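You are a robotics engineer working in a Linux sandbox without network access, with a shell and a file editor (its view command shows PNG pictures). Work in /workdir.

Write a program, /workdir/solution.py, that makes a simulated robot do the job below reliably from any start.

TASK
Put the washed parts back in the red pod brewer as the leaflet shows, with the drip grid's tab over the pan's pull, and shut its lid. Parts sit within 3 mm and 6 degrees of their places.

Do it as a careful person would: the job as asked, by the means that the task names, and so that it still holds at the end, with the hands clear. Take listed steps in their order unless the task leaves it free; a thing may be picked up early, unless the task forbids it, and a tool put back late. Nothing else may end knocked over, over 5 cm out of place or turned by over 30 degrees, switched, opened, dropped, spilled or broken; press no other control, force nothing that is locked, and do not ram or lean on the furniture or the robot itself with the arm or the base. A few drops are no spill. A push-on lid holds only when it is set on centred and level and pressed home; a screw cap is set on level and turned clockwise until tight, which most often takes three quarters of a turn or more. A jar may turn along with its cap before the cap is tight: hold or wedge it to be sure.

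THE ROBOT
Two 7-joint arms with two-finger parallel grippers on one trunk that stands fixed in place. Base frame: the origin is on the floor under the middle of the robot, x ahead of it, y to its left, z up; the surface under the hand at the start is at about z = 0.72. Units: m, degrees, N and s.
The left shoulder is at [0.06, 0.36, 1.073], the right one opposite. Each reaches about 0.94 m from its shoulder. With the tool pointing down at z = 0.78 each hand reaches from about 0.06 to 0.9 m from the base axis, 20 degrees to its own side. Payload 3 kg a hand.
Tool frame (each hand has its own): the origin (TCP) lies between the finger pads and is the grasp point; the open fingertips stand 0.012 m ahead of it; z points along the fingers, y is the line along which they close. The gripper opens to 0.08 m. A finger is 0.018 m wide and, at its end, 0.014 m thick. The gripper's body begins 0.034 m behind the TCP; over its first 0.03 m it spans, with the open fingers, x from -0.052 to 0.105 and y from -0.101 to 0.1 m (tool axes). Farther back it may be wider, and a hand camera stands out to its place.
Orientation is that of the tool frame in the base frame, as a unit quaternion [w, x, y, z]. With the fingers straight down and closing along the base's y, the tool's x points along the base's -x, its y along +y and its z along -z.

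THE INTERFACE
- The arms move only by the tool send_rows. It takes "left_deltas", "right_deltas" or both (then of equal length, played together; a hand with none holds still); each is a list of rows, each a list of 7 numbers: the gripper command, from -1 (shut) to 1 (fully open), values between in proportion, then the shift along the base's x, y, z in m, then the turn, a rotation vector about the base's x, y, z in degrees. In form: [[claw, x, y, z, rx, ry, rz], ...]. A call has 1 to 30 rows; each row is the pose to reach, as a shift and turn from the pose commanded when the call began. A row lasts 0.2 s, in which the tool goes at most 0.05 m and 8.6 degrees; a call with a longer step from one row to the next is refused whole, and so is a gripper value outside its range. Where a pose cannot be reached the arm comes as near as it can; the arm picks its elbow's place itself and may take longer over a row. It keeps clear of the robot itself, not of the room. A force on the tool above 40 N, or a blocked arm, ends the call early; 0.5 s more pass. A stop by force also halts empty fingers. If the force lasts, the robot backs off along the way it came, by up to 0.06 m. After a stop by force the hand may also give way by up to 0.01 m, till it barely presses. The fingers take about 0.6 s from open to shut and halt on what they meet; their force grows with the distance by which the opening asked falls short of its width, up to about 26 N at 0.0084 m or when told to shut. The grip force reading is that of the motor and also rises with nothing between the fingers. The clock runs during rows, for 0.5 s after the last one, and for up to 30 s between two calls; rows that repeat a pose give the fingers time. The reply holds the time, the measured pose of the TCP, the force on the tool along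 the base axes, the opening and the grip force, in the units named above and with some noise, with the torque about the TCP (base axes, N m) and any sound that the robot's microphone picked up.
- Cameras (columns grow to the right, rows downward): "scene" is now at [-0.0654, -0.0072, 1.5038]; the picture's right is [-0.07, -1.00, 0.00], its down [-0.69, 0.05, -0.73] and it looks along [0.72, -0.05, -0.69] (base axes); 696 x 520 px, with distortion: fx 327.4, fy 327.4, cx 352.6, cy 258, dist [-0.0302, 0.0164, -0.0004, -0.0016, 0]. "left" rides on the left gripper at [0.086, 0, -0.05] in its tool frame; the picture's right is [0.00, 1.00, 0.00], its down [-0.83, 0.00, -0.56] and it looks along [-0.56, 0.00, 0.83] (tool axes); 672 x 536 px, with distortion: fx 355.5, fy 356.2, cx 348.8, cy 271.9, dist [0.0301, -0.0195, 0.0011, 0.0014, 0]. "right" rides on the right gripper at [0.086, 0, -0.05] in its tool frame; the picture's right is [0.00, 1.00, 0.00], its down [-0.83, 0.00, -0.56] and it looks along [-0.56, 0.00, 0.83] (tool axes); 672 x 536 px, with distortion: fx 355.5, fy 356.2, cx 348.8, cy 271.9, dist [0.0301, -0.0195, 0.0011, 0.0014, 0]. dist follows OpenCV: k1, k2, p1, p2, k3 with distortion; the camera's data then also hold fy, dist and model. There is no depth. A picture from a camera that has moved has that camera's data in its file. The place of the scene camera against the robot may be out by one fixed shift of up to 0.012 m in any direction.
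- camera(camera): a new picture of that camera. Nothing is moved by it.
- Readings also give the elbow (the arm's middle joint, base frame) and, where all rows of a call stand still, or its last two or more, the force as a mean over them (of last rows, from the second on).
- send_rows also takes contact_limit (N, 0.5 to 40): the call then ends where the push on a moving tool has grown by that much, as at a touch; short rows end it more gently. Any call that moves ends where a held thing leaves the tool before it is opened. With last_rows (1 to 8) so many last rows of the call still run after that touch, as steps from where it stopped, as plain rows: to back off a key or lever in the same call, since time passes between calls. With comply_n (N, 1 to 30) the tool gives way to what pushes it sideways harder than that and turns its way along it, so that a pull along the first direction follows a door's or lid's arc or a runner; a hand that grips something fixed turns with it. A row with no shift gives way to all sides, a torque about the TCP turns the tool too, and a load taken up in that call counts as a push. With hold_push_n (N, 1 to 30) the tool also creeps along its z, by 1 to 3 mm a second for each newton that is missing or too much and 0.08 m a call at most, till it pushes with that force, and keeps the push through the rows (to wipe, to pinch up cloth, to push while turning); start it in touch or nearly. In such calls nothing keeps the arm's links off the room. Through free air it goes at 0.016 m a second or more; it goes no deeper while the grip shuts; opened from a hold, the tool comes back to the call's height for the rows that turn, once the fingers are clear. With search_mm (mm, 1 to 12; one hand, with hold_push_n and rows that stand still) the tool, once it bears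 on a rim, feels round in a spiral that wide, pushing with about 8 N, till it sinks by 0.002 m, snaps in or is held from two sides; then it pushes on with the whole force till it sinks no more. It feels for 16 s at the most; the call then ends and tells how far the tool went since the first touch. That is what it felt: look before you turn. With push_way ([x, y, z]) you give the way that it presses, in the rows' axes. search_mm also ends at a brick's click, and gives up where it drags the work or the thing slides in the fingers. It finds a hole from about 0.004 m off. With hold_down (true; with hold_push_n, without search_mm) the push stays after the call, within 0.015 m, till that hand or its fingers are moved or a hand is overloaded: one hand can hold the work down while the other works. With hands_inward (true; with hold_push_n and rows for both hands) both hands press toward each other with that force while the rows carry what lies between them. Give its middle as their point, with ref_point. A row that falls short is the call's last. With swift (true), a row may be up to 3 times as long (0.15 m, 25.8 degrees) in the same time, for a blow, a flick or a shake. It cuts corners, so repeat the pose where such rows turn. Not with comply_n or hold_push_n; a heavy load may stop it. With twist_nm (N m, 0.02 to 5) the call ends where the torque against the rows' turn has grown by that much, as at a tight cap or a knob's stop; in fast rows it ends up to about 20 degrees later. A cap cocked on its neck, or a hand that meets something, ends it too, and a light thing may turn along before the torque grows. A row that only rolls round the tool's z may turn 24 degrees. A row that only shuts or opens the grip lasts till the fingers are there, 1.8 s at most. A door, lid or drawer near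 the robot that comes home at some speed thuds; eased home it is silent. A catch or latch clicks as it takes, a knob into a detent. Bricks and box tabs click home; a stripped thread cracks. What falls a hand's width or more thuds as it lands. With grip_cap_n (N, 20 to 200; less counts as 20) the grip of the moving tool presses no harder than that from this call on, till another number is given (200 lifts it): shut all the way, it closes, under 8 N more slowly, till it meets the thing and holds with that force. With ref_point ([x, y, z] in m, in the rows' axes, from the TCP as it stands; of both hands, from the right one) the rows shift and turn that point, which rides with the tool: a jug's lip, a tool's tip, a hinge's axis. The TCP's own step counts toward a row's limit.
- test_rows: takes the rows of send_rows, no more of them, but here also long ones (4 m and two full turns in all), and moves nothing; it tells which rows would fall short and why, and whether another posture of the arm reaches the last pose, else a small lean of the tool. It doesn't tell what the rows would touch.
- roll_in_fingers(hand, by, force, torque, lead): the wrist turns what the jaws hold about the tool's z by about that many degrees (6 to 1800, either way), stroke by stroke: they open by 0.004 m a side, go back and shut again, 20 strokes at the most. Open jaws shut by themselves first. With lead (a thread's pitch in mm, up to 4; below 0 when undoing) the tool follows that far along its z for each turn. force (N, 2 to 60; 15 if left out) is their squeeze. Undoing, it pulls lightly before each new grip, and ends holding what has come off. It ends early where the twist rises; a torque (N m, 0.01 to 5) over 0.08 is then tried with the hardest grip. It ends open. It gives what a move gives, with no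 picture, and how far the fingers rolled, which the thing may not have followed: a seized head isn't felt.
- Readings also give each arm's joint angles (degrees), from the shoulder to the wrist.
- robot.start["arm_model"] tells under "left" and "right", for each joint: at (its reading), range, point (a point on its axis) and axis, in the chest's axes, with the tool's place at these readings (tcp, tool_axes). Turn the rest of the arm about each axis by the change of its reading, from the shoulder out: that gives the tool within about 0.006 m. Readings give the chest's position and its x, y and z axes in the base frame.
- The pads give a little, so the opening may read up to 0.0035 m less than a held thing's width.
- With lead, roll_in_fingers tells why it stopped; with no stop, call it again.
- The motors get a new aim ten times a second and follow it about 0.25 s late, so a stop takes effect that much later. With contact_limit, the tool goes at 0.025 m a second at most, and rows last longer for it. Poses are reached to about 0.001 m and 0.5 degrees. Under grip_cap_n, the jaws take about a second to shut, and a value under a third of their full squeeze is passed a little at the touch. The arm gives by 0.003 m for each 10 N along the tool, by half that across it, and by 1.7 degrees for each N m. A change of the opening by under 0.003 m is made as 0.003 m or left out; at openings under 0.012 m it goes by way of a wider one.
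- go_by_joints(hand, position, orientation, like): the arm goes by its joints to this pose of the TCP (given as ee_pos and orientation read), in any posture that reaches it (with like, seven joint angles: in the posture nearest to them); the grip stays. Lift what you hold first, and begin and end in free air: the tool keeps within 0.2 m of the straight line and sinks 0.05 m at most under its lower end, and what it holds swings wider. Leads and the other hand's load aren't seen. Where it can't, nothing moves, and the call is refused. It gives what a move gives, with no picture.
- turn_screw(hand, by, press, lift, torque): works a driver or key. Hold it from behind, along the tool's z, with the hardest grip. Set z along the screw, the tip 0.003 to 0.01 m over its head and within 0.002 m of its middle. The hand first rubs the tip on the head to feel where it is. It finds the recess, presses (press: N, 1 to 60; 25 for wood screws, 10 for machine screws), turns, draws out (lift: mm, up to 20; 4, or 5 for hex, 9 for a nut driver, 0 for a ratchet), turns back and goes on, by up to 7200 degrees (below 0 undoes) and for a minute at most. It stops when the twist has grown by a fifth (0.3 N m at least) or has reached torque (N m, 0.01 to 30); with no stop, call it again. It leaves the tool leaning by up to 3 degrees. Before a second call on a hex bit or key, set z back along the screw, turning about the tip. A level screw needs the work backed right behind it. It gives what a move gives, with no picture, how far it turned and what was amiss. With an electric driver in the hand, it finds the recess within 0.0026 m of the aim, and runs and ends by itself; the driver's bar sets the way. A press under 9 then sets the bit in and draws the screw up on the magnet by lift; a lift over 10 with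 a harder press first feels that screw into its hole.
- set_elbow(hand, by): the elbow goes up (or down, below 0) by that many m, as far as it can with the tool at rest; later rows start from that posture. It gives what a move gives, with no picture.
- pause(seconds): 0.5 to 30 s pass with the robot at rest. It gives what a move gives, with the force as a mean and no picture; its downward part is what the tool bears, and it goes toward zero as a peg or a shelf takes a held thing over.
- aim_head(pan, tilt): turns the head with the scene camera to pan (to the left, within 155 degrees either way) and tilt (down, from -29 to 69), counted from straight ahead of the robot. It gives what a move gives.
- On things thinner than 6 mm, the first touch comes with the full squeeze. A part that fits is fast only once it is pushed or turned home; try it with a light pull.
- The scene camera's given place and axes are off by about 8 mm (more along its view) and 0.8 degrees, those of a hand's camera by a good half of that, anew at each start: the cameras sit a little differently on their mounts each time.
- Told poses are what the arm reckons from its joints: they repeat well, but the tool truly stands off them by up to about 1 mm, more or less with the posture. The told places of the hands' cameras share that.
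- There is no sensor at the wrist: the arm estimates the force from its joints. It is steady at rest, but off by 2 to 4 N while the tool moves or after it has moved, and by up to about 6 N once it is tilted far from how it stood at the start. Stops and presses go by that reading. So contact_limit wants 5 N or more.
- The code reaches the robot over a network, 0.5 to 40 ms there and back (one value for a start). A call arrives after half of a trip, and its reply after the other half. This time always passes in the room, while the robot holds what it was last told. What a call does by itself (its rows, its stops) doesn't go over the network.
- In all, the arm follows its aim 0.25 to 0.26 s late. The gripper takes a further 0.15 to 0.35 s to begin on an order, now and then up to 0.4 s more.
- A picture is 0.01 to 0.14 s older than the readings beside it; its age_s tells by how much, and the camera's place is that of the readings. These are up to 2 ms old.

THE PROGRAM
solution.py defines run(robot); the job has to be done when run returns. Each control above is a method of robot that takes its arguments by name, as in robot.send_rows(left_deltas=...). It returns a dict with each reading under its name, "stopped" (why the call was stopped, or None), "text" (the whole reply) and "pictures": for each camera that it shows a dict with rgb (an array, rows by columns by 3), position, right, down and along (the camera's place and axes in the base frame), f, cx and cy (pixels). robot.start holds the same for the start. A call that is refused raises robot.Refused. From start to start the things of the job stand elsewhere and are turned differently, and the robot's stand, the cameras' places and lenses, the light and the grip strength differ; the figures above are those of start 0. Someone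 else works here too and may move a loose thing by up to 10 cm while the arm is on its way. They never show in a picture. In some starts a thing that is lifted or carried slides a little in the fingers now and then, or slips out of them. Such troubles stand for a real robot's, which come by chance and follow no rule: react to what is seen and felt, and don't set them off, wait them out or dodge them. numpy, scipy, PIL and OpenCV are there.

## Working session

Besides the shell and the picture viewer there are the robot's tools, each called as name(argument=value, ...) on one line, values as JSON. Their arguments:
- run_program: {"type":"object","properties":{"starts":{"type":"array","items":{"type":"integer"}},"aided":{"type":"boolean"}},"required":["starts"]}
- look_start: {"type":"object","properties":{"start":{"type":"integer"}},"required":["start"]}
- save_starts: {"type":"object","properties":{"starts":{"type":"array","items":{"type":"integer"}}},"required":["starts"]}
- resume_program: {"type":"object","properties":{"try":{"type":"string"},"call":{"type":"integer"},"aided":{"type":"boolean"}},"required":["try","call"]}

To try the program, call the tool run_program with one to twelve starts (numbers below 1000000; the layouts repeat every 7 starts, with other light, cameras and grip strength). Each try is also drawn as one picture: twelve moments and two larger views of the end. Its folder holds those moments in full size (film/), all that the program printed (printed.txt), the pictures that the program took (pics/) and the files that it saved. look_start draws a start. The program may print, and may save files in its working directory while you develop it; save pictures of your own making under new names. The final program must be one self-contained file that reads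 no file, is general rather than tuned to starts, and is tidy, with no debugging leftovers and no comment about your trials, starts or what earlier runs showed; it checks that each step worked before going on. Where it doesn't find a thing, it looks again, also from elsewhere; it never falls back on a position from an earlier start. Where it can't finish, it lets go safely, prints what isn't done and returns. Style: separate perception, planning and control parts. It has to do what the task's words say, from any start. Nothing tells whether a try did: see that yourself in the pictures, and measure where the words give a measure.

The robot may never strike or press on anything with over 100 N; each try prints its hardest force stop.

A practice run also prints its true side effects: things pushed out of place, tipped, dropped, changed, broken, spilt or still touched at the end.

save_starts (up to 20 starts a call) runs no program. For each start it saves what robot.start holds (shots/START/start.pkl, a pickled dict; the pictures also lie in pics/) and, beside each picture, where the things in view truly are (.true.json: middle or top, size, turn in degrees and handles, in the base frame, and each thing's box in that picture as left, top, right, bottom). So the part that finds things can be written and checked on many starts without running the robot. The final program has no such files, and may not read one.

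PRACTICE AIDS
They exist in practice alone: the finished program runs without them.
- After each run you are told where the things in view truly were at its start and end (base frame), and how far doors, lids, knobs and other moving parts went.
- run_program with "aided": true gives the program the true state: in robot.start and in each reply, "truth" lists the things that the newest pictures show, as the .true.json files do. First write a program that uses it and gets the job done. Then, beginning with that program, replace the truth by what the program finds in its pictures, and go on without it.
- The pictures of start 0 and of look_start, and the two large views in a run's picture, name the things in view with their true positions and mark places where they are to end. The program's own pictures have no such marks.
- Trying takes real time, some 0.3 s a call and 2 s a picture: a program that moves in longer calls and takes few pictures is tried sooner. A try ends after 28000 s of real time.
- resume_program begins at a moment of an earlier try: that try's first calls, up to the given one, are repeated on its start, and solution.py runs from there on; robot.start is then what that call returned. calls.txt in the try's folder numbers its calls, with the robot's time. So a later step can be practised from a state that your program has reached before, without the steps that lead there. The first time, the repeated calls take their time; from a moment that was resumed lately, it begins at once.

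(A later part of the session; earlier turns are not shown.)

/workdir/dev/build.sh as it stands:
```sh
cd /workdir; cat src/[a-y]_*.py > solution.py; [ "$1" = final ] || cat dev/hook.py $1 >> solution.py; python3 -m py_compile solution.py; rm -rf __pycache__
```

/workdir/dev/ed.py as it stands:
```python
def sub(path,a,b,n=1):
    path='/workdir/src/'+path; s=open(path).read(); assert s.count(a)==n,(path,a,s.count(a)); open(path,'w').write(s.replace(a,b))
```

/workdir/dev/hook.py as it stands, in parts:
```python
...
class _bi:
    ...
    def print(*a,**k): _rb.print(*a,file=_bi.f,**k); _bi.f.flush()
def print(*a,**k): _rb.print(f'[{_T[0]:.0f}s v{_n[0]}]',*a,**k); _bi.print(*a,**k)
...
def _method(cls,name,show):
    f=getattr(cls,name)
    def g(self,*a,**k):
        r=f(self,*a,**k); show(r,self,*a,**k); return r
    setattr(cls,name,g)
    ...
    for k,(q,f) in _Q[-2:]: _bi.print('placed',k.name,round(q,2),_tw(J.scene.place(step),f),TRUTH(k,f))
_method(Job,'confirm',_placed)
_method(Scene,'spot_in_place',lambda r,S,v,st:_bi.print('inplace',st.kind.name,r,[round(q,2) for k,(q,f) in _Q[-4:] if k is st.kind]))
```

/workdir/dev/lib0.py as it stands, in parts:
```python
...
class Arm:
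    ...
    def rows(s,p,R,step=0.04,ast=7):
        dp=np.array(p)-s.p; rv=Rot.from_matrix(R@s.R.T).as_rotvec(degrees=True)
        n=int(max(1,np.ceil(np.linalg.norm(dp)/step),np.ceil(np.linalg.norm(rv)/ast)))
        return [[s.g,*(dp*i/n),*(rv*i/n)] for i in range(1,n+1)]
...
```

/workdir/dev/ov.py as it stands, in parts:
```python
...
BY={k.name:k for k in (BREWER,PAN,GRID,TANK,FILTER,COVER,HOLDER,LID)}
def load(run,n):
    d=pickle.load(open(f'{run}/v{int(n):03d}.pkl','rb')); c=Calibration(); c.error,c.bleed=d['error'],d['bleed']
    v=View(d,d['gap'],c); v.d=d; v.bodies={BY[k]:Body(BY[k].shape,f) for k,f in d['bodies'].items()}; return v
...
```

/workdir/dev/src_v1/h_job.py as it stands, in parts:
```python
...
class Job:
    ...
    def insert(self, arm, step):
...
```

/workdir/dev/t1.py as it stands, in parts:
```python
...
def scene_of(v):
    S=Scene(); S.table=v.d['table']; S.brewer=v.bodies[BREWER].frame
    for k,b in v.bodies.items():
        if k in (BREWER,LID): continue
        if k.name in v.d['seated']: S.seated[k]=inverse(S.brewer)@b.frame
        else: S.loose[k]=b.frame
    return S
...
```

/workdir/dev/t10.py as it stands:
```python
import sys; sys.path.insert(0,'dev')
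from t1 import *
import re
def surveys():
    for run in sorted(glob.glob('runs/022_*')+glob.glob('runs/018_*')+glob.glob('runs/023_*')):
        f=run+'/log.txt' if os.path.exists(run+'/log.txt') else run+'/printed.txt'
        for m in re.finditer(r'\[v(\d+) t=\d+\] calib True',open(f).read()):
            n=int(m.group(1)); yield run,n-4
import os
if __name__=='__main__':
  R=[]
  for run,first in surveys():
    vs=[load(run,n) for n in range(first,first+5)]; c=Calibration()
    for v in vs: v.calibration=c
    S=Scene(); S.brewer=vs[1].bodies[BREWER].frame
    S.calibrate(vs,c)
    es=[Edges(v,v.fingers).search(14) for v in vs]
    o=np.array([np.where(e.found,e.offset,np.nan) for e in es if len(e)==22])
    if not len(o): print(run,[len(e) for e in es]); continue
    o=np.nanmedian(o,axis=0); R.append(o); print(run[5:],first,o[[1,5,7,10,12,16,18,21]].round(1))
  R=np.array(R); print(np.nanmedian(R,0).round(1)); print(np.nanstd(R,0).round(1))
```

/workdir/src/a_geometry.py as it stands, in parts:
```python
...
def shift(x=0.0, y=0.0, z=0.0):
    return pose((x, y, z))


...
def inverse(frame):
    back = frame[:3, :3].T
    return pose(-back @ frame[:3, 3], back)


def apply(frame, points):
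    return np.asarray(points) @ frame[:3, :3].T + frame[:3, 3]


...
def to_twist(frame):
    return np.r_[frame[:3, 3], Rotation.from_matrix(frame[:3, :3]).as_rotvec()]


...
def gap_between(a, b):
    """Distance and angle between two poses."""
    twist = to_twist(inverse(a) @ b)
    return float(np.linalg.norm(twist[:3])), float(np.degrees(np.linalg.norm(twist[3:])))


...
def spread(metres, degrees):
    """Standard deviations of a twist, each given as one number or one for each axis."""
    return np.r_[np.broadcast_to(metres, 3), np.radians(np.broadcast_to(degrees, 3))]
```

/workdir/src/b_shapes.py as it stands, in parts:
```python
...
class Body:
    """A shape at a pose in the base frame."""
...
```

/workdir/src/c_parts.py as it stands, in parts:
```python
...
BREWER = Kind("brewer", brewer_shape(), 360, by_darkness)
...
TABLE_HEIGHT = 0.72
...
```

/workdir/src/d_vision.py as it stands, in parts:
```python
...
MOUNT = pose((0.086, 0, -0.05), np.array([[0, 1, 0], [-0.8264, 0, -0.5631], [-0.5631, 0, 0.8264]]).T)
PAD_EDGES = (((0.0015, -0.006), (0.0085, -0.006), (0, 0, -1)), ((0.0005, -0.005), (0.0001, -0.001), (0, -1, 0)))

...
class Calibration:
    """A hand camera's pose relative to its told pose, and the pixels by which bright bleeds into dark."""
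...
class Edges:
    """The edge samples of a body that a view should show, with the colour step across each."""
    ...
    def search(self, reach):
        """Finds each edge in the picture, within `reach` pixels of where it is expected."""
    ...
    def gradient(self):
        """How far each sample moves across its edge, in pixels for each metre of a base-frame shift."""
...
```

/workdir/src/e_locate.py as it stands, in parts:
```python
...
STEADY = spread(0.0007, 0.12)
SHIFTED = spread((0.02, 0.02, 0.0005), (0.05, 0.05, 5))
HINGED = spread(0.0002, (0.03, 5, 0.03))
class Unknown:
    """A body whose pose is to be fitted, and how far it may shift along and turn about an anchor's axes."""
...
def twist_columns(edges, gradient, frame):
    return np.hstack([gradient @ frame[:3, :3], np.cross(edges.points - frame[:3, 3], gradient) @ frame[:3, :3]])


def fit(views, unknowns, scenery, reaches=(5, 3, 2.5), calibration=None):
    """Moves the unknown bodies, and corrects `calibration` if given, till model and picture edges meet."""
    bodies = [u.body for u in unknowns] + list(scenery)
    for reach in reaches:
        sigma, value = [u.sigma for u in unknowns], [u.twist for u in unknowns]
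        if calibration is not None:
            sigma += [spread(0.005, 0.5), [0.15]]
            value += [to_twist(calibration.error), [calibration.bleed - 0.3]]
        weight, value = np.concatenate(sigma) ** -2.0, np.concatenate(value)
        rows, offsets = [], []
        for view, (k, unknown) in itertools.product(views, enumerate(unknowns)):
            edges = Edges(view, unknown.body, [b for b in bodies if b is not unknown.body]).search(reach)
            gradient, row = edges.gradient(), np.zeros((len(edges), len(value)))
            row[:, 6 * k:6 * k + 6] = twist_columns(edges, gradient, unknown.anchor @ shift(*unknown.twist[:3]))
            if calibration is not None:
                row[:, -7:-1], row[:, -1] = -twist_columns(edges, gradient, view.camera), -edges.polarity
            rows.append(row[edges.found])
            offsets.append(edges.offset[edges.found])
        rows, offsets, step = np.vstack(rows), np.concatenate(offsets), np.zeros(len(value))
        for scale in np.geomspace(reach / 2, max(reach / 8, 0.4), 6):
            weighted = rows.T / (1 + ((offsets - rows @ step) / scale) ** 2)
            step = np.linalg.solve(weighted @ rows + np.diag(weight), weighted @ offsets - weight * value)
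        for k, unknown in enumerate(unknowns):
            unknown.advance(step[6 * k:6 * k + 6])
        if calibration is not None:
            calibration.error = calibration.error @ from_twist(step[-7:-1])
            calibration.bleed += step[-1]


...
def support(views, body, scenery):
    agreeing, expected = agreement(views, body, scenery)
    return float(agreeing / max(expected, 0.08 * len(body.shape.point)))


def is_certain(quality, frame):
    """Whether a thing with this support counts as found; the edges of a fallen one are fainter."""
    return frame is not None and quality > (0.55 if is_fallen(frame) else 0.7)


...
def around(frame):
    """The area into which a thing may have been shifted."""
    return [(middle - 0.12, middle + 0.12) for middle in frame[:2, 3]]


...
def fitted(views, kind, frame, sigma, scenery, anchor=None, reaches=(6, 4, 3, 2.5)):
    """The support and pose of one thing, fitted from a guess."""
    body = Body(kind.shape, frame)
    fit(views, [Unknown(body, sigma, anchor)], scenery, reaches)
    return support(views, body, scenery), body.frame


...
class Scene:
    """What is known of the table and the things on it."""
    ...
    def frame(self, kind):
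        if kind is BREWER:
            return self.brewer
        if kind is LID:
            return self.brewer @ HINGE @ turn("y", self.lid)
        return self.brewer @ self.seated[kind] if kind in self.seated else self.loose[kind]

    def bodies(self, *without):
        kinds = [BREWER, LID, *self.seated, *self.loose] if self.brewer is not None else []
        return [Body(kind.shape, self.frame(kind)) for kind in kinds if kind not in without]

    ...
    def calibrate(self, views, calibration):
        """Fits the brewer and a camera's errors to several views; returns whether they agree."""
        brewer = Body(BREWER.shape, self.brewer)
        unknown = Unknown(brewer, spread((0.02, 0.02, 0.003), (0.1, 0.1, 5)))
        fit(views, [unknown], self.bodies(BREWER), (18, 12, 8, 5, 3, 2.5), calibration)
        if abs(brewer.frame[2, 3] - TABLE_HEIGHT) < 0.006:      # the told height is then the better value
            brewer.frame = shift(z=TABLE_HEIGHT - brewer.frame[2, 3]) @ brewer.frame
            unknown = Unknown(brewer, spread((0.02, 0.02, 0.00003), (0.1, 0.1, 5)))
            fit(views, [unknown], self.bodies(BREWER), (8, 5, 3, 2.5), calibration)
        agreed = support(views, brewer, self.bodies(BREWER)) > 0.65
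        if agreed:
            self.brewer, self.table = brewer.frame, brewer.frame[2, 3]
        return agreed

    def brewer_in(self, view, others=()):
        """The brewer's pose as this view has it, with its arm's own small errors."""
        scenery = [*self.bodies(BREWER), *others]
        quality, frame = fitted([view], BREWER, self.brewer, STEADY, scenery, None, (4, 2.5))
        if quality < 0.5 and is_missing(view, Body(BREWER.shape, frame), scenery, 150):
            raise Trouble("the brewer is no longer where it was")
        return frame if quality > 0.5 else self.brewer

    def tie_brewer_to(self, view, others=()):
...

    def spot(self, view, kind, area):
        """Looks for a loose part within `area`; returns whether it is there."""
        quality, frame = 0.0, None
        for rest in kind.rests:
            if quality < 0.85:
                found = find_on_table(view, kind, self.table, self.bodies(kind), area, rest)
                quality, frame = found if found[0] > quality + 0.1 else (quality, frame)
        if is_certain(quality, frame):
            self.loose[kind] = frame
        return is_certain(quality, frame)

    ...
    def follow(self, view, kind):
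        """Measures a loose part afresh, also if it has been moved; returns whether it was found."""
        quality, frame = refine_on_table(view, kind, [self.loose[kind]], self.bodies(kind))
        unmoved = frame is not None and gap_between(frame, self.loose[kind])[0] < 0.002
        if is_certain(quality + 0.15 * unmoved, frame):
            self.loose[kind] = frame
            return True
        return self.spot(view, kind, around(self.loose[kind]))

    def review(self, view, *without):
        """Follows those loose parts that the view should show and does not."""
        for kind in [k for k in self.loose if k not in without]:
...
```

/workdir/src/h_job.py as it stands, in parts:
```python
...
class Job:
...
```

```bash
cd /workdir && python3 - <<'E'
import sys; sys.path.insert(0,'dev')
from ed import sub
sub('d_vision.py','''PAD_EDGES = (((0.0015, -0.006), (0.0085, -0.006), (0, 0, -1)), ((0.0005, -0.005), (0.0001, -0.001), (0, -1, 0)))''',
'''PAD_EDGES = (((0.0015, -0.00547), (0.0085, -0.00562), (0, 0, -1)), ((0.0002, -0.005), (0.0001, -0.001), (0, -1, 0)))''')
sub('e_locate.py','''def fit(views, unknowns, scenery, reaches=(5, 3, 2.5), calibration=None):
    """Moves the unknown bodies, and corrects `calibration` if given, till model and picture edges meet."""''',
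'''def fit(views, unknowns, scenery, reaches=(5, 3, 2.5), calibration=None, with_pads=False):
    """Moves the unknown bodies, and corrects `calibration` if given, till model and picture edges meet."""''')
sub('e_locate.py','''            offsets.append(edges.offset[edges.found])
''','''            offsets.append(edges.offset[edges.found])
        for view in views if with_pads else ():
            edges = Edges(view, view.fingers).search(reach)
            row = np.pad(-twist_columns(edges, edges.gradient(), view.camera), ((0, 0), (len(value) - 7, 1)))
            rows.append(row[edges.found])
            offsets.append(edges.offset[edges.found])
''')
sub('e_locate.py','''        """Fits the brewer and a camera's errors to several views; returns whether they agree."""
        brewer = Body(BREWER.shape, self.brewer)
        unknown = Unknown(brewer, spread((0.02, 0.02, 0.003), (0.1, 0.1, 5)))
        fit(views, [unknown], self.bodies(BREWER), (18, 12, 8, 5, 3, 2.5), calibration)
        if abs(brewer.frame[2, 3] - TABLE_HEIGHT) < 0.006:      # the told height is then the better value
            brewer.frame = shift(z=TABLE_HEIGHT - brewer.frame[2, 3]) @ brewer.frame
            unknown = Unknown(brewer, spread((0.02, 0.02, 0.00003), (0.1, 0.1, 5)))
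            fit(views, [unknown], self.bodies(BREWER), (8, 5, 3, 2.5), calibration)
        agreed = support(views, brewer, self.bodies(BREWER)) > 0.65
''','''        """Fits the brewer and a camera's errors to several views, with the pads in them; returns whether they agree."""
        brewer, scenery = Body(BREWER.shape, self.brewer), self.bodies(BREWER)
        unknown = Unknown(brewer, spread((0.02, 0.02, 0.003), (0.1, 0.1, 5)))
        fit(views, [unknown], scenery, (18, 12, 8), calibration)
        fit(views, [unknown], scenery, (24, 18, 12, 8, 5, 3, 2.5), calibration, with_pads=True)
        agreed = all(support([view], fitted_body, scenery) > 0.7 for view in views
                     for fitted_body in [Body(BREWER.shape, fitted([view], BREWER, brewer.frame, STEADY, scenery)[1])])
''')
E
cat > dev/t11.py <<'E'
from t10 import *
R=[];O=[]
for run,first in surveys():
    vs=[load(run,n) for n in range(first,first+5)]; c=Calibration()
    for v in vs: v.calibration=c
    S=Scene(); S.brewer=vs[1].bodies[BREWER].frame
    ok=S.calibrate(vs,c)
    es=[Edges(v,v.fingers).search(5) for v in vs]
    o=np.nanmedian(np.array([np.where(e.found,e.offset,np.nan) for e in es if len(e)==22]),axis=0); O.append(o)
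    t=[v.d['truth']['red pod brewer'] for v in vs if 'red pod brewer' in v.d['truth']][-1]
    e=(apply(S.brewer,BREWER.middle)-t['centre'])*1e3; old=(apply(load(run,first+5).bodies[BREWER].frame,BREWER.middle)-t['centre'])*1e3; R.append([*e,(S.brewer[2,3]-.72)*1e3,*old])
    if not ok or np.abs(e).max()>1.5 or 'start8' in run: print(run[5:],first,ok,[round(support([v],Body(BREWER.shape,S.brewer),S.bodies(BREWER)),2) for v in vs],e.round(1),'z',round((S.brewer[2,3]-.72)*1e3,1),np.nanmax(np.abs(o)).round(1))
R=np.array(R); print(R.mean(0),R.std(0),np.abs(R-R.mean(0)).max(0)); print(np.nanmedian(O,0).round(2),np.nanstd(O,0).round(2))
E
python3 dev/t11.py 2>&1 | tail -52
```

```text
018_start13 1 True [0.87, 0.92, 0.86, 0.95, 0.98] [-1.   1.5 -0.1] z 0.0 0.7
018_start8 1 True [0.84, 0.86, 0.87, 0.94, 0.98] [ 1.4 -1.1  0.2] z 0.3 0.5
018_start8 6 True [0.92, 0.95, 0.83, 0.34, 0.49] [-0.2 -0.5  1.6] z 1.5 0.5
018_start9 1 True [0.82, 0.88, 0.84, 0.93, 0.94] [-0.3 -2.3 -0.5] z -0.4 0.2
022_start24 1 True [0.87, 0.88, 0.82, 0.95, 0.91] [-1.7 -0.3  0.1] z 0.1 0.3
022_start8 1 True [0.83, 0.85, 0.87, 0.95, 0.98] [ 1.6 -1.2  0.2] z 0.3 0.3
022_start8 6 True [0.92, 0.95, 0.73, 0.28, 0.52] [-0.4 -0.6  1.8] z 1.8 1.4
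[ 0.02 -0.01 -0.11 -0.01 -0.01 -0.02 -0.04] [0.71 0.74 0.58 0.55 0.79 0.77 0.8 ] [1.68 2.25 1.96 1.79 1.65 2.25 4.58]
[-0.02  0.03  0.06  0.12  0.1   0.12  0.06  0.07  0.06 -0.02 -0.04 -0.14 -0.13 -0.11 -0.1  -0.09 -0.08 -0.1   0.09  0.05 -0.   -0.02] [0.22 0.24 0.24 0.23 0.23 0.23 0.24 0.83 0.81 0.8  0.79 0.13 0.13 0.14 0.14 0.14 0.14 0.15 0.7  0.69 0.69 0.67]
```

```bash
cd /workdir && python3 - <<'E'
import sys; sys.path.insert(0,'dev')
from ed import sub
sub('e_locate.py','''        agreed = all(support([view], fitted_body, scenery) > 0.7 for view in views
                     for fitted_body in [Body(BREWER.shape, fitted([view], BREWER, brewer.frame, STEADY, scenery)[1])])
        if agreed:
            self.brewer, self.table = brewer.frame, brewer.frame[2, 3]
''','''        agreed = (support(views, brewer, scenery) > 0.5
                  and all(fitted([view], BREWER, brewer.frame, STEADY, scenery)[0] > 0.65 for view in views))
        if agreed:
            self.brewer, height = brewer.frame, brewer.frame[2, 3]
            self.table = TABLE_HEIGHT if abs(height - TABLE_HEIGHT) < 0.003 else height
''')
sub('e_locate.py','''        quality, frame = fitted([view], BREWER, self.brewer, STEADY, scenery, None, (4, 2.5))
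''','''        quality, frame = fitted([view], BREWER, self.brewer, STEADY, scenery, None, (4, 2.5))
        if quality < 0.5:
            wider = fitted([view], BREWER, self.brewer, NUDGED, scenery, None, (14, 9, 6, 4, 2.5))
            quality, frame = wider if wider[0] > quality + 0.15 else (quality, frame)
''')
sub('e_locate.py','''SHIFTED = ''','''NUDGED = spread((0.003, 0.003, 0.0007), (0.12, 0.12, 0.7))
SHIFTED = ''')
s=open('dev/hook.py').read()
s=s.replace("_method(Job,'confirm',_placed)","""_method(Job,'confirm',_placed)
_lu=Job.line_up
def _newlu(self,arm,step,off): _bi.print('TRY',step.kind.name); return _lu(self,arm,step,off)
Job.line_up=_newlu""")
open('dev/hook.py','w').write(s)
E
bash dev/build.sh; cat > dev/t12.py <<'E'
import sys; sys.path.insert(0,'dev')
from t1 import *
for run,ns in (('022_start8',(27,37,41,42,43,50,156,157,160)),('022_start15',(33,45,60,64,66,67)),('022_start9',())):
    for n in ns:
        v=load('runs/'+run,n); S=scene_of(v); k=BY.get(v.d['load']); oth=[]
        if k: oth=[Body(k.shape,S.loose.pop(k))]
        try: f=S.brewer_in(v,oth)
        except Trouble: print(n,'missing'); continue
        t=v.d['truth'].get('red pod brewer')
        print(run,n,round(support([v],Body(BREWER.shape,f),S.bodies(BREWER)+oth),2),to_twist(inverse(S.brewer)@f)*F,t and (apply(f,BREWER.middle)-t['centre'])*1e3)
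E
python3 dev/t12.py; for r in runs/022_*; do python3 - $r <<'E'
import sys,re
t=open(sys.argv[1]+'/log.txt').read(); out=[]
for seg in t.split('\nPLAN ')[1:]:
    out.append(seg.split(' at ')[0].split()[-1]+':'+str(len(re.findall(r'held',seg.split('placed')[0]))))
print(sys.argv[1][9:],' '.join(out))
E
done
```

```text
022_start8 27 0.17 [0. 0. 0. 0. 0. 0.] [-2.59 -0.01 -0.17]
022_start8 37 0.71 [ 1.57 -1.38 -3.1   0.3   0.09  0.76] [-0.56 -2.18 -3.45]
022_start8 41 0.69 [ 3.72 -1.11 -0.28 -0.05  0.09  0.21] [ 1.32 -1.43 -0.41]
022_start8 42 0.61 [ 3.39 -1.27 -0.13 -0.03  0.06  0.23] [ 0.92 -1.59 -0.28]
022_start8 43 0.6 [ 3.62 -1.2   0.03 -0.04  0.05  0.18] [ 1.11 -1.53 -0.1 ]
022_start8 50 0.61 [ 3.81 -1.12 -0.14 -0.03  0.03  0.23] [ 1.29 -1.48 -0.29]
022_start8 156 0.81 [-3.25 -0.95 -1.52  0.28 -0.02  0.4 ] [-1.8  -2.71 -1.93]
022_start8 157 0.78 [-2.95 -1.09 -1.66  0.29 -0.01  0.43] [-1.47 -2.9  -2.07]
022_start8 160 0.79 [-3.1  -1.08 -1.78  0.3  -0.02  0.39] [-1.66 -2.89 -2.19]
022_start15 33 0.73 [ 0.51 -0.18  0.45  0.03 -0.05 -0.02] [-0.8   0.43  0.29]
022_start15 45 0.67 [ 0.11 -0.23 -0.32 -0.02  0.02  0.02] [-0.7   0.63  0.19]
022_start15 60 0.58 [ 0.  0.  0.  0.  0. -0.] [-0.82  0.52  0.31]
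022_start15 64 0.6 [ 0.  0.  0.  0.  0. -0.] [-0.82  0.52  0.31]
022_start15 66 0.61 [ 0.  0.  0.  0.  0. -0.] [-0.82  0.52  0.31]
022_start15 67 0.63 [ 0.  0.  0.  0.  0. -0.] [-0.82  0.52  0.31]
start15 pan:1 pan:4 grid:5 tank:36 tank:3 filter:1 filter:5 cover:4 holder:4
start20 pan:4 grid:0 grid:0 grid:0 grid:5 tank:4 filter:4 cover:3 holder:3
start21 pan:5 grid:0 grid:6 tank:4 filter:6 cover:3 holder:3
start22 pan:1 pan:4 grid:5 tank:8 filter:4 cover:3 holder:3
start23 pan:1 pan:0 pan:6 grid:6 tank:4 filter:5 cover:1 cover:3 holder:3
start24 pan:4 grid:5 tank:3 filter:4 cover:7 holder:5
start25 pan:4 grid:10 tank:3 filter:6 cover:1 cover:0 cover:4 holder:3
start26 pan:4 grid:0 grid:5 tank:3 filter:1 filter:4 cover:4 holder:3
start27 pan:5 grid:7 tank:4 filter:4 cover:3 holder:3
start28 pan:5 grid:1 grid:5 tank:3 filter:1 filter:4 cover:3 holder:3
start29 pan:1 pan:4 grid:5 tank:5 filter:4 cover:5 holder:5
start8 pan:1 pan:11 grid:6 tank:34 tank:27 filter:4 cover:3 holder:32 holder:36 holder:3
```

```bash
cd /workdir && awk '/PLAN drip grid/{f=1} f' runs/022_start20/log.txt | head -24 | cut -c1-200; python3 - <<'E'
import sys; sys.path.insert(0,'dev')
from ov import *
for n in range(19,25):
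    v=load('runs/022_start20',n); print(n,[(t['centre'],t['yaw']) for k,t in v.d['truth'].items() if 'grid' in k])
E
awk '/PLAN drip grid/{f=1} f' runs/022_start25/log.txt | head -24 | sed -e 's/hold \[[^]]*\]//' | cut -c1-200
```

```text
PLAN drip grid at (0.8267,0.3201,0.7203) yaw -4.1 tilt 0: ('drip grid', 'left', 'w 0.032 heading -4 lean 28 stop', None) 0.6s
[v19 t=126] follow drip grid True 0.98 [-0.7  0.1 -0.1  0.1]
[v20 t=128] find drip grid 0.84 (0.8641,0.2739,0.7198) yaw -3.2 tilt 0 2.2s
follow drip grid True 0.84 [ 41.3 -43.5  -0.3   0.8]
Setback: the drip grid has been moved.

PLAN drip grid at (0.8641,0.2739,0.7198) yaw -3.2 tilt 0: ('drip grid', 'left', 'w 0.032 heading -3 lean 28 stop', None) 0.6s
[v21 t=136] follow drip grid True 0.74 [ 17.5 -10.8   0.3  -0.8]
Setback: the drip grid has been moved.

PLAN drip grid at (0.8810,0.2622,0.7201) yaw -4.0 tilt 0: ('drip grid', 'left', 'w 0.032 heading -4 lean 28 stop', None) 0.6s
[v22 t=140] follow drip grid True 0.95 [  0.9 -10.1  -0.   -0. ]
Setback: the drip grid has been moved.

PLAN drip grid at (0.8812,0.2521,0.7201) yaw -4.0 tilt 0: ('drip grid', 'left', 'w 0.032 heading -4 lean 28 stop', None) 0.6s
[v23 t=143] follow drip grid True 0.92 [-0.4  0.   0.1 -0. ]
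[v24 t=146] follow drip grid True 0.82 [ 0.2 -0.5 -0.2  0. ]
  feel False [-0.1  1.8  1.1] short [0.2 0.5 0.3]
  gap 0.0317 26.1
[v25 t=164] (brewer 0.82 [-1.  -0.7 -0.2]) held 0.93 hold [ 0.3  0.   0.3 -0.1  0.2  0.6] at [-18.4  -0.1  22.2  -0.1   3.6  -0.1] ERR [ 0.1 -0.3 -0.4] tilt 3.5/4
[v26 t=166] (brewer 0.83 [-0.9 -0.7 -0.1]) held 0.94 hold [ 1.1  0.1 -0.2 -0.1  0.   0.2] at [-4.6  0.2 13.9 -0.3  3.5  0.2] ERR [-1.  -0.3 -0.7] tilt 3.4/4
  feel False [-0.6 -0.4 -0.7] short [-0.4  0.1  0.1]
[v27 t=167] (brewer 0.84 [-0.9 -0.7 -0.2]) held 0.94 hold [ 0.7  0.   0.1 -0.1  0.3  0.4] at [-3.9  0.1  4.7 -0.2  3.7  0.1] ERR [-0.3 -0.2  0.1] tilt 3.5/4
  feel False [-3.2 -0.9 -1.6] short [-0.7 -0.4  0.2]
19 [([0.826, 0.32, 0.73], -94.0)]
20 [([0.864, 0.273, 0.73], -93.0)]
21 [([0.881, 0.252, 0.73], -94.0)]
22 [([0.881, 0.252, 0.73], -94.0)]
23 [([0.881, 0.252, 0.73], -94.0)]
24 [([0.881, 0.252, 0.73], -94.0)]
PLAN drip grid at (0.8400,0.2580,0.7201) yaw 24.6 tilt 0: ('drip grid', 'left', 'w 0.032 heading 25 lean 28 stop', None) 0.6s
[v19 t=118] follow drip grid True 0.94 [-0.4  0.2 -0.2 -0. ]
[v20 t=121] follow drip grid True 0.86 [ 0.1  0.1 -0.   0.1]
  feel False [-0.8 -0.9  0.1] short [-0.6 -0.7  0.2]
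  gap 0.0316 24.5
[v21 t=138] (brewer 0.89 [ 0.2 -1.3 -0.1]) held 0.93  at [-19.8   0.4  20.   -0.    5.6  -0.2] ERR [-0.1  0.   0.6] tilt 5.7/6
[v22 t=140] (brewer 0.89 [ 0.2 -1.3 -0.1]) held 0.93  at [-4.   0.6 13.9 -0.1  3.6  0.2] ERR [-0.   0.3 -0.5] tilt 3.7/4
  feel False [ 1.2 -1.2  2. ] short [ 0.3 -1.1  0.7]
[v23 t=141] (brewer 0.89 [ 0.2 -1.3 -0.1]) held 0.96  at [-4.  -1.   5.4 -0.1  3.6  0.3] ERR [-0.7 -0.2  0. ] tilt 3.7/4
  feel True [-0.2 -0.2  0.3] short [-1.2 -0.5  0.4]
[v24 t=143] (brewer 0.89 [ 0.2 -1.2 -0.1]) held 0.93  at [-0.6 -0.3  5.   0.5  3.6 -0.2] ERR [-0.5  0.1 -0.4] tilt 3.7/4
  feel True [ 0.2 -3.   0.6] short [-0.5 -0.   3.4]
[v25 t=144] (brewer 0.89 [ 0.2 -1.2  0. ]) held 0.99  at [-0.2  0.3  2.1  0.2  0.9  0.2] ERR [-0.6 -0.3 -0.3] tilt 1.0/1
[v26 t=148] (brewer 0.89 [ 0.2 -1.2 -0. ]) held 0.94  at [-5.1  0.6 13.7 -0.1  3.8  0.6] ERR [-1.   0.2  0.3] tilt 3.9/4
[v27 t=150] (brewer 0.89 [ 0.2 -1.2 -0.1]) held 0.92  at [-3.8  0.  13.2 -0.2  3.5 -0.3] ERR [-0.7 -0.1 -0.1] tilt 3.6/4
  feel False [-0.6  0.9  1.4] short [0.2 0.1 0.4]
[v28 t=151] (brewer 0.89 [ 0.2 -1.3 -0. ]) held 0.94  at [-3.4  0.2  5.3  0.3  3.4  0.1] ERR [-0.3 -0.  -0.1] tilt 3.4/4
  feel False [-3.4 -0.9 -0.6] short [-1.  -0.7  0.5]
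[v29 t=153] (brewer 0.90 [ 0.2 -1.3 -0. ]) held 0.92  at [-0.3 -0.3  5.1 -0.2  3.8  0.3] ERR [-1.2  0.3 -0.3] tilt 3.8/4
  feel False [-2.4 -2.3  1.8] short [-0.5  0.   0.8]
[v30 t=154] (brewer 0.89 [ 0.7 -1.2  0. ]) held 0.99  at [ 0.   0.1  0.1  0.1 -0.4  0. ] ERR [-1.6  0.5 -0.2] tilt 0.4/0
[v31 t=158] (brewer 0.64 [0.3 0.4 0. ]) [v32 t=158] (brewer 0.89 [ 0.5 -1.5 -0. ]) placed drip grid 0.97 [ 0.4  0.6 -0.2 -0.1  0.2  0.3] ERR [-0.1  0.6 -0.6] tilt 0.3/0
placed drip grid 0.97 [ 0.2  0.6 -0.1 -0.   0.   0.2] ERR [-0.3  0.5 -0.5] tilt 0.0/0
```

```bash
cd /workdir && python3 - <<'E'
import sys; sys.path.insert(0,'dev')
from ed import sub
sub('e_locate.py','''        unmoved = frame is not None and gap_between(frame, self.loose[kind])[0] < 0.002
        if is_certain(quality + 0.15 * unmoved, frame):
            self.loose[kind] = frame
            return True
        return self.spot(view, kind, around(self.loose[kind]))
''','''        unmoved = frame is not None and gap_between(frame, self.loose[kind])[0] < 0.002
        near = is_certain(quality + 0.15 * unmoved, frame)
        if near:
            self.loose[kind] = frame
        if near and (unmoved or quality > 0.85):
            return True
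        return self.spot(view, kind, around(self.loose[kind]), quality) or near
''')
sub('e_locate.py','''    def spot(self, view, kind, area):
        """Looks for a loose part within `area`; returns whether it is there."""
        quality, frame = 0.0, None
''','''    def spot(self, view, kind, area, to_beat=0.0):
        """Looks for a loose part within `area`; returns whether it is there."""
        quality, frame = to_beat - 0.1, None
''')
E
bash dev/build.sh; cat > dev/chk.py <<'E'
"""relative end poses from the last truth in each run"""
import sys,glob,pickle,re,numpy as np
for run in sorted(glob.glob('runs/'+sys.argv[1]+'_*'),key=lambda r:int(r.split('start')[1])):
    t=open(run+'/log.txt').read()
    tries=[(k.split()[-1],len(re.findall('TRY '+k,t))) for k in ('drip pan','drip grid','water tank','water filter','tank cover','pod holder')]
    errs=[np.abs(np.array(m.split(),float)).max() for m in re.findall(r'ERR \[([^\]]*)\]',t)]
    print(run[9:],' '.join(f'{k}:{n}' for k,n in tries if n!=1),'maxERR',max(errs,default=0),'stops',len(re.findall('<<stop',t)),'unwind',t.count('UNWIND'),'lid',re.findall(r'lid read \w+ (\S+)',t),'heard',re.findall(r"heard[^\]]*",t)[:3])
E
```

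```text
(no output)
```

run_program(starts=[8,30,31,32,33,34,35,36,37,38,39,40], aided=true)

```text
start 8: the program ran to its end; ended at 428 s after 230 calls; force stops 0; side effects: none; picture: runs/023_start8/film.png
truly, at the start (base frame, m): red pod brewer middle [0.728, -0.026, 0.833], turned -96.0 degrees; pod holder middle [0.601, 0.131, 0.752], turned -106.0 degrees; slim water tank middle [0.862, -0.385, 0.8], turned -93.0 degrees; water filter middle [0.625, -0.242, 0.793], turned -53.0 degrees; tank cover middle [0.739, -0.252, 0.733], turned 19.0 degrees; black drip pan middle [0.672, 0.265, 0.733], turned -47.0 degrees; drip grid middle [0.841, 0.191, 0.73], turned -114.0 degrees; red pod brewer lid middle [0.762, 0.007, 0.992], turned to 105.0 degrees (shut 0.0, open 105.0)
truly, at the end (base frame, m): red pod brewer middle [0.722, -0.028, 0.833], turned -96.0 degrees; slim water tank middle [0.756, -0.09, 0.812], turned -96.0 degrees; water filter middle [0.757, -0.09, 0.809], turned -15.0 degrees; tank cover middle [0.756, -0.09, 0.898], turned 84.0 degrees; black drip pan middle [0.659, 0.014, 0.745], turned -96.0 degrees; drip grid middle [0.672, 0.012, 0.762], turned -96.0 degrees; red pod brewer lid middle [0.689, 0.011, 0.939], turned to -0.0 degrees (shut 0.0, open 105.0)
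truly, parts that move: red pod brewer lid turns from 0 (shut) to 105 (open) degrees: 105 at the start, -0 to 105 on the way, -0 at the end
[420s v60] All parts are in place and the lid is shut.

start 30: the program ran to its end; ended at 442 s after 241 calls; force stops 0; side effects: none; picture: runs/023_start30/film.png
truly, at the start (base frame, m): red pod brewer middle [0.679, -0.072, 0.833], turned -102.0 degrees; pod holder middle [0.588, 0.085, 0.752], turned -95.0 degrees; slim water tank middle [0.896, -0.402, 0.8], turned -109.0 degrees; water filter middle [0.643, -0.306, 0.793], turned -77.0 degrees; tank cover middle [0.759, -0.269, 0.733], turned 14.0 degrees; black drip pan middle [0.739, 0.191, 0.733], turned -99.0 degrees; drip grid middle [0.833, 0.331, 0.73], turned -62.0 degrees; red pod brewer lid middle [0.716, -0.043, 0.992], turned to 105.0 degrees (shut 0.0, open 105.0)
truly, at the end (base frame, m): red pod brewer middle [0.678, -0.071, 0.833], turned -102.0 degrees; slim water tank middle [0.706, -0.136, 0.812], turned -102.0 degrees; water filter middle [0.706, -0.136, 0.809], turned -45.0 degrees; tank cover middle [0.706, -0.136, 0.898], turned -102.0 degrees; black drip pan middle [0.62, -0.022, 0.745], turned -102.0 degrees; drip grid middle [0.633, -0.025, 0.762], turned -102.0 degrees; red pod brewer lid middle [0.649, -0.028, 0.939], turned to -0.0 degrees (shut 0.0, open 105.0)
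truly, parts that move: red pod brewer lid turns from 0 (shut) to 105 (open) degrees: 105 at the start, 0 to 105 on the way, -0 at the end
[437s v65] All parts are in place and the lid is shut.

start 31: the program ran to its end; ended at 387 s after 205 calls; force stops 0; side effects: none; picture: runs/023_start31/film.png
truly, at the start (base frame, m): red pod brewer middle [0.695, -0.084, 0.833], turned -98.0 degrees; pod holder middle [0.621, 0.108, 0.752], turned -101.0 degrees; slim water tank middle [0.725, -0.427, 0.8], turned -71.0 degrees; water filter middle [0.663, -0.326, 0.793], turned -111.0 degrees; tank cover middle [0.839, -0.3, 0.733], turned 5.0 degrees; black drip pan middle [0.764, 0.122, 0.733], turned -104.0 degrees; drip grid middle [0.894, 0.28, 0.73], turned -85.0 degrees; red pod brewer lid middle [0.73, -0.053, 0.992], turned to 105.0 degrees (shut 0.0, open 105.0)
truly, at the end (base frame, m): red pod brewer middle [0.692, -0.083, 0.833], turned -98.0 degrees; slim water tank middle [0.724, -0.146, 0.812], turned -99.0 degrees; water filter middle [0.724, -0.147, 0.809], turned -77.0 degrees; tank cover middle [0.724, -0.147, 0.898], turned 82.0 degrees; black drip pan middle [0.631, -0.038, 0.745], turned -98.0 degrees; drip grid middle [0.645, -0.039, 0.762], turned -98.0 degrees; red pod brewer lid middle [0.661, -0.042, 0.939], turned to -0.0 degrees (shut 0.0, open 105.0)
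truly, parts that move: red pod brewer lid turns from 0 (shut) to 105 (open) degrees: 105 at the start, -0 to 105 on the way, -0 at the end
[382s v56] All parts are in place and the lid is shut.

start 32: the program ran to its end; ended at 508 s after 273 calls; force stops 1, the hardest at 43 N; side effects: none; picture: runs/023_start32/film.png
truly, at the start (base frame, m): red pod brewer middle [0.714, -0.038, 0.833], turned -78.0 degrees; pod holder middle [0.733, 0.121, 0.752], turned -91.0 degrees; slim water tank middle [0.835, -0.437, 0.8], turned -80.0 degrees; water filter middle [0.717, -0.214, 0.793], turned -69.0 degrees; tank cover middle [0.915, -0.229, 0.733], turned -3.0 degrees; black drip pan middle [0.679, 0.223, 0.733], turned -91.0 degrees; drip grid middle [0.84, 0.257, 0.73], turned -65.0 degrees; red pod brewer lid middle [0.736, 0.004, 0.992], turned to 105.0 degrees (shut 0.0, open 105.0)
truly, at the end (base frame, m): red pod brewer middle [0.713, -0.039, 0.833], turned -78.0 degrees; slim water tank middle [0.764, -0.086, 0.812], turned -78.0 degrees; water filter middle [0.765, -0.086, 0.809], turned -16.0 degrees; tank cover middle [0.765, -0.087, 0.898], turned -78.0 degrees; black drip pan middle [0.64, -0.018, 0.745], turned -78.0 degrees; drip grid middle [0.653, -0.016, 0.762], turned -78.0 degrees; red pod brewer lid middle [0.669, -0.011, 0.939], turned to -0.0 degrees (shut 0.0, open 105.0)
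truly, parts that move: red pod brewer lid turns from 0 (shut) to 105 (open) degrees: 105 at the start, -0 to 105 on the way, -0 at the end
[90s v12] Setback: the drip pan has been moved.
[201s v33] Setback: the right arm fell short.
[217s v35] Setback: the right arm fell short.
[222s v37] Setback: the right arm stopped: stopped in row 3 (right hand): the force on the tool passed its limit at 43 N (the readings are from after the stop); the commanded pose is now the measured one.
[229s v39] Setback: the right arm fell short.
[246s v42] Setback: the water tank has been moved.
[503s v73] All parts are in place and the lid is shut.

start 33: the program ran to its end; ended at 459 s after 234 calls; force stops 0; side effects: none; picture: runs/023_start33/film.png
truly, at the start (base frame, m): red pod brewer middle [0.704, -0.041, 0.833], turned -74.0 degrees; pod holder middle [0.632, 0.13, 0.752], turned -78.0 degrees; slim water tank middle [0.868, -0.406, 0.8], turned -82.0 degrees; water filter middle [0.666, -0.281, 0.793], turned -121.0 degrees; tank cover middle [0.775, -0.283, 0.733], turned -26.0 degrees; black drip pan middle [0.648, 0.262, 0.733], turned -104.0 degrees; drip grid middle [0.83, 0.17, 0.73], turned -73.0 degrees; red pod brewer lid middle [0.723, 0.002, 0.992], turned to 105.0 degrees (shut 0.0, open 105.0)
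truly, at the end (base frame, m): red pod brewer middle [0.7, -0.041, 0.833], turned -73.0 degrees; slim water tank middle [0.755, -0.084, 0.812], turned -73.0 degrees; water filter middle [0.756, -0.084, 0.809], turned -60.0 degrees; tank cover middle [0.755, -0.083, 0.898], turned 107.0 degrees; black drip pan middle [0.626, -0.025, 0.745], turned -73.0 degrees; drip grid middle [0.639, -0.021, 0.762], turned -73.0 degrees; red pod brewer lid middle [0.654, -0.017, 0.939], turned to 0.0 degrees (shut 0.0, open 105.0)
truly, parts that move: red pod brewer lid turns from 0 (shut) to 105 (open) degrees: 105 at the start, 0 to 105 on the way, 0 at the end
[454s v60] All parts are in place and the lid is shut.

start 34: the program ran to its end; ended at 460 s after 226 calls; force stops 0; side effects: none; picture: runs/023_start34/film.png
truly, at the start (base frame, m): red pod brewer middle [0.684, -0.066, 0.833], turned -71.0 degrees; pod holder middle [0.701, 0.114, 0.752], turned -90.0 degrees; slim water tank middle [0.728, -0.404, 0.8], turned -83.0 degrees; water filter middle [0.724, -0.275, 0.793], turned -65.0 degrees; tank cover middle [0.843, -0.29, 0.733], turned -10.0 degrees; black drip pan middle [0.632, 0.22, 0.733], turned -85.0 degrees; drip grid middle [0.826, 0.32, 0.73], turned -94.0 degrees; red pod brewer lid middle [0.701, -0.022, 0.992], turned to 105.0 degrees (shut 0.0, open 105.0)
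truly, at the end (base frame, m): red pod brewer middle [0.68, -0.066, 0.833], turned -70.0 degrees; slim water tank middle [0.737, -0.108, 0.812], turned -71.0 degrees; water filter middle [0.738, -0.108, 0.809], turned -4.0 degrees; tank cover middle [0.737, -0.107, 0.898], turned 110.0 degrees; black drip pan middle [0.605, -0.054, 0.745], turned -70.0 degrees; drip grid middle [0.618, -0.051, 0.762], turned -70.0 degrees; red pod brewer lid middle [0.633, -0.045, 0.939], turned to -0.0 degrees (shut 0.0, open 105.0)
truly, parts that move: red pod brewer lid turns from 0 (shut) to 105 (open) degrees: 105 at the start, -0 to 105 on the way, -0 at the end
[145s v20] Setback: the drip grid slipped out of the fingers.
[456s v60] All parts are in place and the lid is shut.

start 35: the program ran to its end; ended at 469 s after 251 calls; force stops 0; side effects: none; picture: runs/023_start35/film.png
truly, at the start (base frame, m): red pod brewer middle [0.713, -0.042, 0.833], turned -75.0 degrees; pod holder middle [0.706, 0.12, 0.752], turned -86.0 degrees; slim water tank middle [0.731, -0.411, 0.8], turned -80.0 degrees; water filter middle [0.627, -0.216, 0.793], turned -94.0 degrees; tank cover middle [0.784, -0.245, 0.733], turned 18.0 degrees; black drip pan middle [0.634, 0.218, 0.733], turned -91.0 degrees; drip grid middle [0.854, 0.172, 0.73], turned -89.0 degrees; red pod brewer lid middle [0.733, 0.0, 0.992], turned to 105.0 degrees (shut 0.0, open 105.0)
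truly, at the end (base frame, m): red pod brewer middle [0.71, -0.043, 0.833], turned -75.0 degrees; slim water tank middle [0.763, -0.089, 0.812], turned -76.0 degrees; water filter middle [0.763, -0.088, 0.809], turned -32.0 degrees; tank cover middle [0.763, -0.088, 0.898], turned 105.0 degrees; black drip pan middle [0.637, -0.025, 0.745], turned -75.0 degrees; drip grid middle [0.65, -0.022, 0.762], turned -75.0 degrees; pod brewer leaflet middle [1.025, 0.346, 0.853], turned -90.0 degrees; red pod brewer lid middle [0.665, -0.017, 0.939], turned to -0.0 degrees (shut 0.0, open 105.0)
truly, parts that move: red pod brewer lid turns from 0 (shut) to 105 (open) degrees: 105 at the start, -0 to 105 on the way, -0 at the end
[311s v53] Setback: the tank cover slipped out of the fingers.
[463s v69] All parts are in place and the lid is shut.

start 36: the program ran to its end; ended at 412 s after 216 calls; force stops 0; side effects: none; picture: runs/023_start36/film.png
truly, at the start (base frame, m): red pod brewer middle [0.728, -0.026, 0.833], turned -96.0 degrees; pod holder middle [0.601, 0.131, 0.752], turned -106.0 degrees; slim water tank middle [0.862, -0.385, 0.8], turned -93.0 degrees; water filter middle [0.625, -0.242, 0.793], turned -53.0 degrees; tank cover middle [0.739, -0.252, 0.733], turned 19.0 degrees; black drip pan middle [0.672, 0.265, 0.733], turned -47.0 degrees; drip grid middle [0.841, 0.191, 0.73], turned -114.0 degrees; red pod brewer lid middle [0.762, 0.007, 0.992], turned to 105.0 degrees (shut 0.0, open 105.0)
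truly, at the end (base frame, m): red pod brewer middle [0.724, -0.025, 0.833], turned -96.0 degrees; slim water tank middle [0.758, -0.086, 0.812], turned -96.0 degrees; water filter middle [0.759, -0.085, 0.809], turned -14.0 degrees; tank cover middle [0.758, -0.085, 0.898], turned 84.0 degrees; black drip pan middle [0.661, 0.017, 0.745], turned -96.0 degrees; drip grid middle [0.675, 0.016, 0.762], turned -96.0 degrees; red pod brewer lid middle [0.691, 0.015, 0.939], turned to -0.0 degrees (shut 0.0, open 105.0)
truly, parts that move: red pod brewer lid turns from 0 (shut) to 105 (open) degrees: 105 at the start, -0 to 105 on the way, -0 at the end
[407s v57] All parts are in place and the lid is shut.

start 37: the program ran to its end; ended at 430 s after 235 calls; force stops 0; side effects: none; picture: runs/023_start37/film.png
truly, at the start (base frame, m): red pod brewer middle [0.679, -0.072, 0.833], turned -102.0 degrees; pod holder middle [0.588, 0.085, 0.752], turned -95.0 degrees; slim water tank middle [0.896, -0.402, 0.8], turned -109.0 degrees; water filter middle [0.643, -0.306, 0.793], turned -77.0 degrees; tank cover middle [0.759, -0.269, 0.733], turned 14.0 degrees; black drip pan middle [0.739, 0.191, 0.733], turned -99.0 degrees; drip grid middle [0.833, 0.331, 0.73], turned -62.0 degrees; red pod brewer lid middle [0.716, -0.043, 0.992], turned to 105.0 degrees (shut 0.0, open 105.0)
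truly, at the end (base frame, m): red pod brewer middle [0.678, -0.071, 0.833], turned -102.0 degrees; slim water tank middle [0.705, -0.136, 0.812], turned -102.0 degrees; water filter middle [0.706, -0.136, 0.809], turned -46.0 degrees; tank cover middle [0.706, -0.135, 0.898], turned -102.0 degrees; black drip pan middle [0.62, -0.021, 0.745], turned -102.0 degrees; drip grid middle [0.633, -0.024, 0.762], turned -102.0 degrees; red pod brewer lid middle [0.649, -0.028, 0.939], turned to -0.0 degrees (shut 0.0, open 105.0)
truly, parts that move: red pod brewer lid turns from 0 (shut) to 105 (open) degrees: 105 at the start, -0 to 105 on the way, -0 at the end
[425s v62] All parts are in place and the lid is shut.

start 38: the program ran to its end; ended at 436 s after 232 calls; force stops 0; side effects: none; picture: runs/023_start38/film.png
truly, at the start (base frame, m): red pod brewer middle [0.695, -0.084, 0.833], turned -98.0 degrees; pod holder middle [0.621, 0.108, 0.752], turned -101.0 degrees; slim water tank middle [0.725, -0.427, 0.8], turned -71.0 degrees; water filter middle [0.663, -0.326, 0.793], turned -111.0 degrees; tank cover middle [0.839, -0.3, 0.733], turned 5.0 degrees; black drip pan middle [0.764, 0.122, 0.733], turned -104.0 degrees; drip grid middle [0.894, 0.28, 0.73], turned -85.0 degrees; red pod brewer lid middle [0.73, -0.053, 0.992], turned to 105.0 degrees (shut 0.0, open 105.0)
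truly, at the end (base frame, m): red pod brewer middle [0.69, -0.083, 0.833], turned -98.0 degrees; slim water tank middle [0.722, -0.146, 0.812], turned -98.0 degrees; water filter middle [0.723, -0.146, 0.809], turned -77.0 degrees; tank cover middle [0.723, -0.146, 0.898], turned 82.0 degrees; black drip pan middle [0.629, -0.037, 0.745], turned -98.0 degrees; drip grid middle [0.642, -0.039, 0.762], turned -98.0 degrees; red pod brewer lid middle [0.659, -0.042, 0.939], turned to 0.0 degrees (shut 0.0, open 105.0)
truly, parts that move: red pod brewer lid turns from 0 (shut) to 105 (open) degrees: 105 at the start, 0 to 105 on the way, 0 at the end
[83s v12] Setback: the drip pan has been moved.
[274s v44] Setback: the fingers met something at the tank cover.
[284s v46] Setback: the fingers met something at the tank cover.
[294s v48] Setback: the fingers met something at the tank cover.
[431s v62] All parts are in place and the lid is shut.

start 39: the program ran to its end; ended at 1013 s after 333 calls; force stops 0; side effects: pb holder on the floor; picture: runs/023_start39/film.png
truly, at the start (base frame, m): red pod brewer middle [0.714, -0.038, 0.833], turned -78.0 degrees; pod holder middle [0.733, 0.121, 0.752], turned -91.0 degrees; slim water tank middle [0.835, -0.437, 0.8], turned -80.0 degrees; water filter middle [0.717, -0.214, 0.793], turned -69.0 degrees; tank cover middle [0.915, -0.229, 0.733], turned -3.0 degrees; black drip pan middle [0.679, 0.223, 0.733], turned -91.0 degrees; drip grid middle [0.84, 0.257, 0.73], turned -65.0 degrees; red pod brewer lid middle [0.736, 0.004, 0.992], turned to 105.0 degrees (shut 0.0, open 105.0)
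truly, at the end (base frame, m): red pod brewer middle [0.715, -0.037, 0.833], turned -78.0 degrees; pod holder middle [0.314, 0.294, 0.026], turned -67.0 degrees; slim water tank middle [0.766, -0.086, 0.812], turned -79.0 degrees; water filter middle [0.766, -0.087, 0.809], turned -15.0 degrees; tank cover middle [0.766, -0.087, 0.898], turned -78.0 degrees; black drip pan middle [0.643, -0.016, 0.745], turned -78.0 degrees; drip grid middle [0.656, -0.014, 0.762], turned -79.0 degrees; red pod brewer lid middle [0.737, 0.004, 0.992], turned to 105.0 degrees (shut 0.0, open 105.0)
truly, parts that move: red pod brewer lid turns from 0 (shut) to 105 (open) degrees: 105 at the start, 105 to 105 on the way, 105 at the end
[88s v12] Setback: the drip pan slipped out of the fingers.
[128s v16] Setback: the drip pan slipped out of the fingers.
[341s v52] Setback: the tank cover slipped out of the fingers.
[450s v65] Setback: the pod holder slipped out of the fingers.
[548s v73] Setback: no hand can get at the pod holder.
[656s v80] Setback: no hand can get at the pod holder.
[765s v87] Setback: no hand can get at the pod holder.
[872s v94] Setback: no hand can get at the pod holder.
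[995s v102] Stopping, since the pod holder is nowhere to be seen. Not done: the pod holder is not in, the lid is not shut.

start 40: the program ran to its end; ended at 408 s after 172 calls; force stops 0; side effects: none; picture: runs/023_start40/film.png
truly, at the start (base frame, m): red pod brewer middle [0.704, -0.041, 0.833], turned -74.0 degrees; pod holder middle [0.632, 0.13, 0.752], turned -78.0 degrees; slim water tank middle [0.868, -0.406, 0.8], turned -82.0 degrees; water filter middle [0.666, -0.281, 0.793], turned -121.0 degrees; tank cover middle [0.775, -0.283, 0.733], turned -26.0 degrees; black drip pan middle [0.648, 0.262, 0.733], turned -104.0 degrees; drip grid middle [0.83, 0.17, 0.73], turned -73.0 degrees; red pod brewer lid middle [0.723, 0.002, 0.992], turned to 105.0 degrees (shut 0.0, open 105.0)
truly, at the end (base frame, m): red pod brewer middle [0.794, -0.005, 0.833], turned -77.0 degrees; pod holder middle [0.632, 0.13, 0.752], turned -78.0 degrees; slim water tank middle [0.868, -0.406, 0.8], turned -82.0 degrees; water filter middle [0.666, -0.281, 0.793], turned -121.0 degrees; tank cover middle [0.775, -0.283, 0.733], turned -26.0 degrees; black drip pan middle [0.648, 0.262, 0.733], turned -104.0 degrees; drip grid middle [0.83, 0.17, 0.73], turned -73.0 degrees; red pod brewer lid middle [0.815, 0.037, 0.992], turned to 104.6 degrees (shut 0.0, open 105.0)
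truly, parts that move: red pod brewer lid turns from 0 (shut) to 105 (open) degrees: 105 at the start, 104.6 to 105 on the way, 104.6 at the end
[24s v5] Setback: the pictures of the brewer do not agree.
[47s v9] Setback: the right arm has no free way.
[75s v13] Setback: the right arm has no free way.
[105s v17] Setback: the right arm has no free way.
[134s v21] Setback: the right arm has no free way.
[162s v25] Setback: the right arm has no free way.
[189s v29] Setback: the right arm has no free way.
[224s v33] Setback: the right arm has no free way.
[252s v37] Setback: the right arm has no free way.
[280s v41] Setback: the right arm has no free way.
[307s v45] Setback: the right arm has no free way.
[336s v49] Setback: the right arm has no free way.
[370s v53] Setback: the right arm has no free way.
[399s v57] Setback: the right arm has no free way.
[399s v57] Stopping, since too many setbacks. Not done: the drip pan is not in, the drip grid is not in, the water tank is not in, the water filter is not in, the tank cover is not in, the pod holder is not in, the lid is not shut.
```

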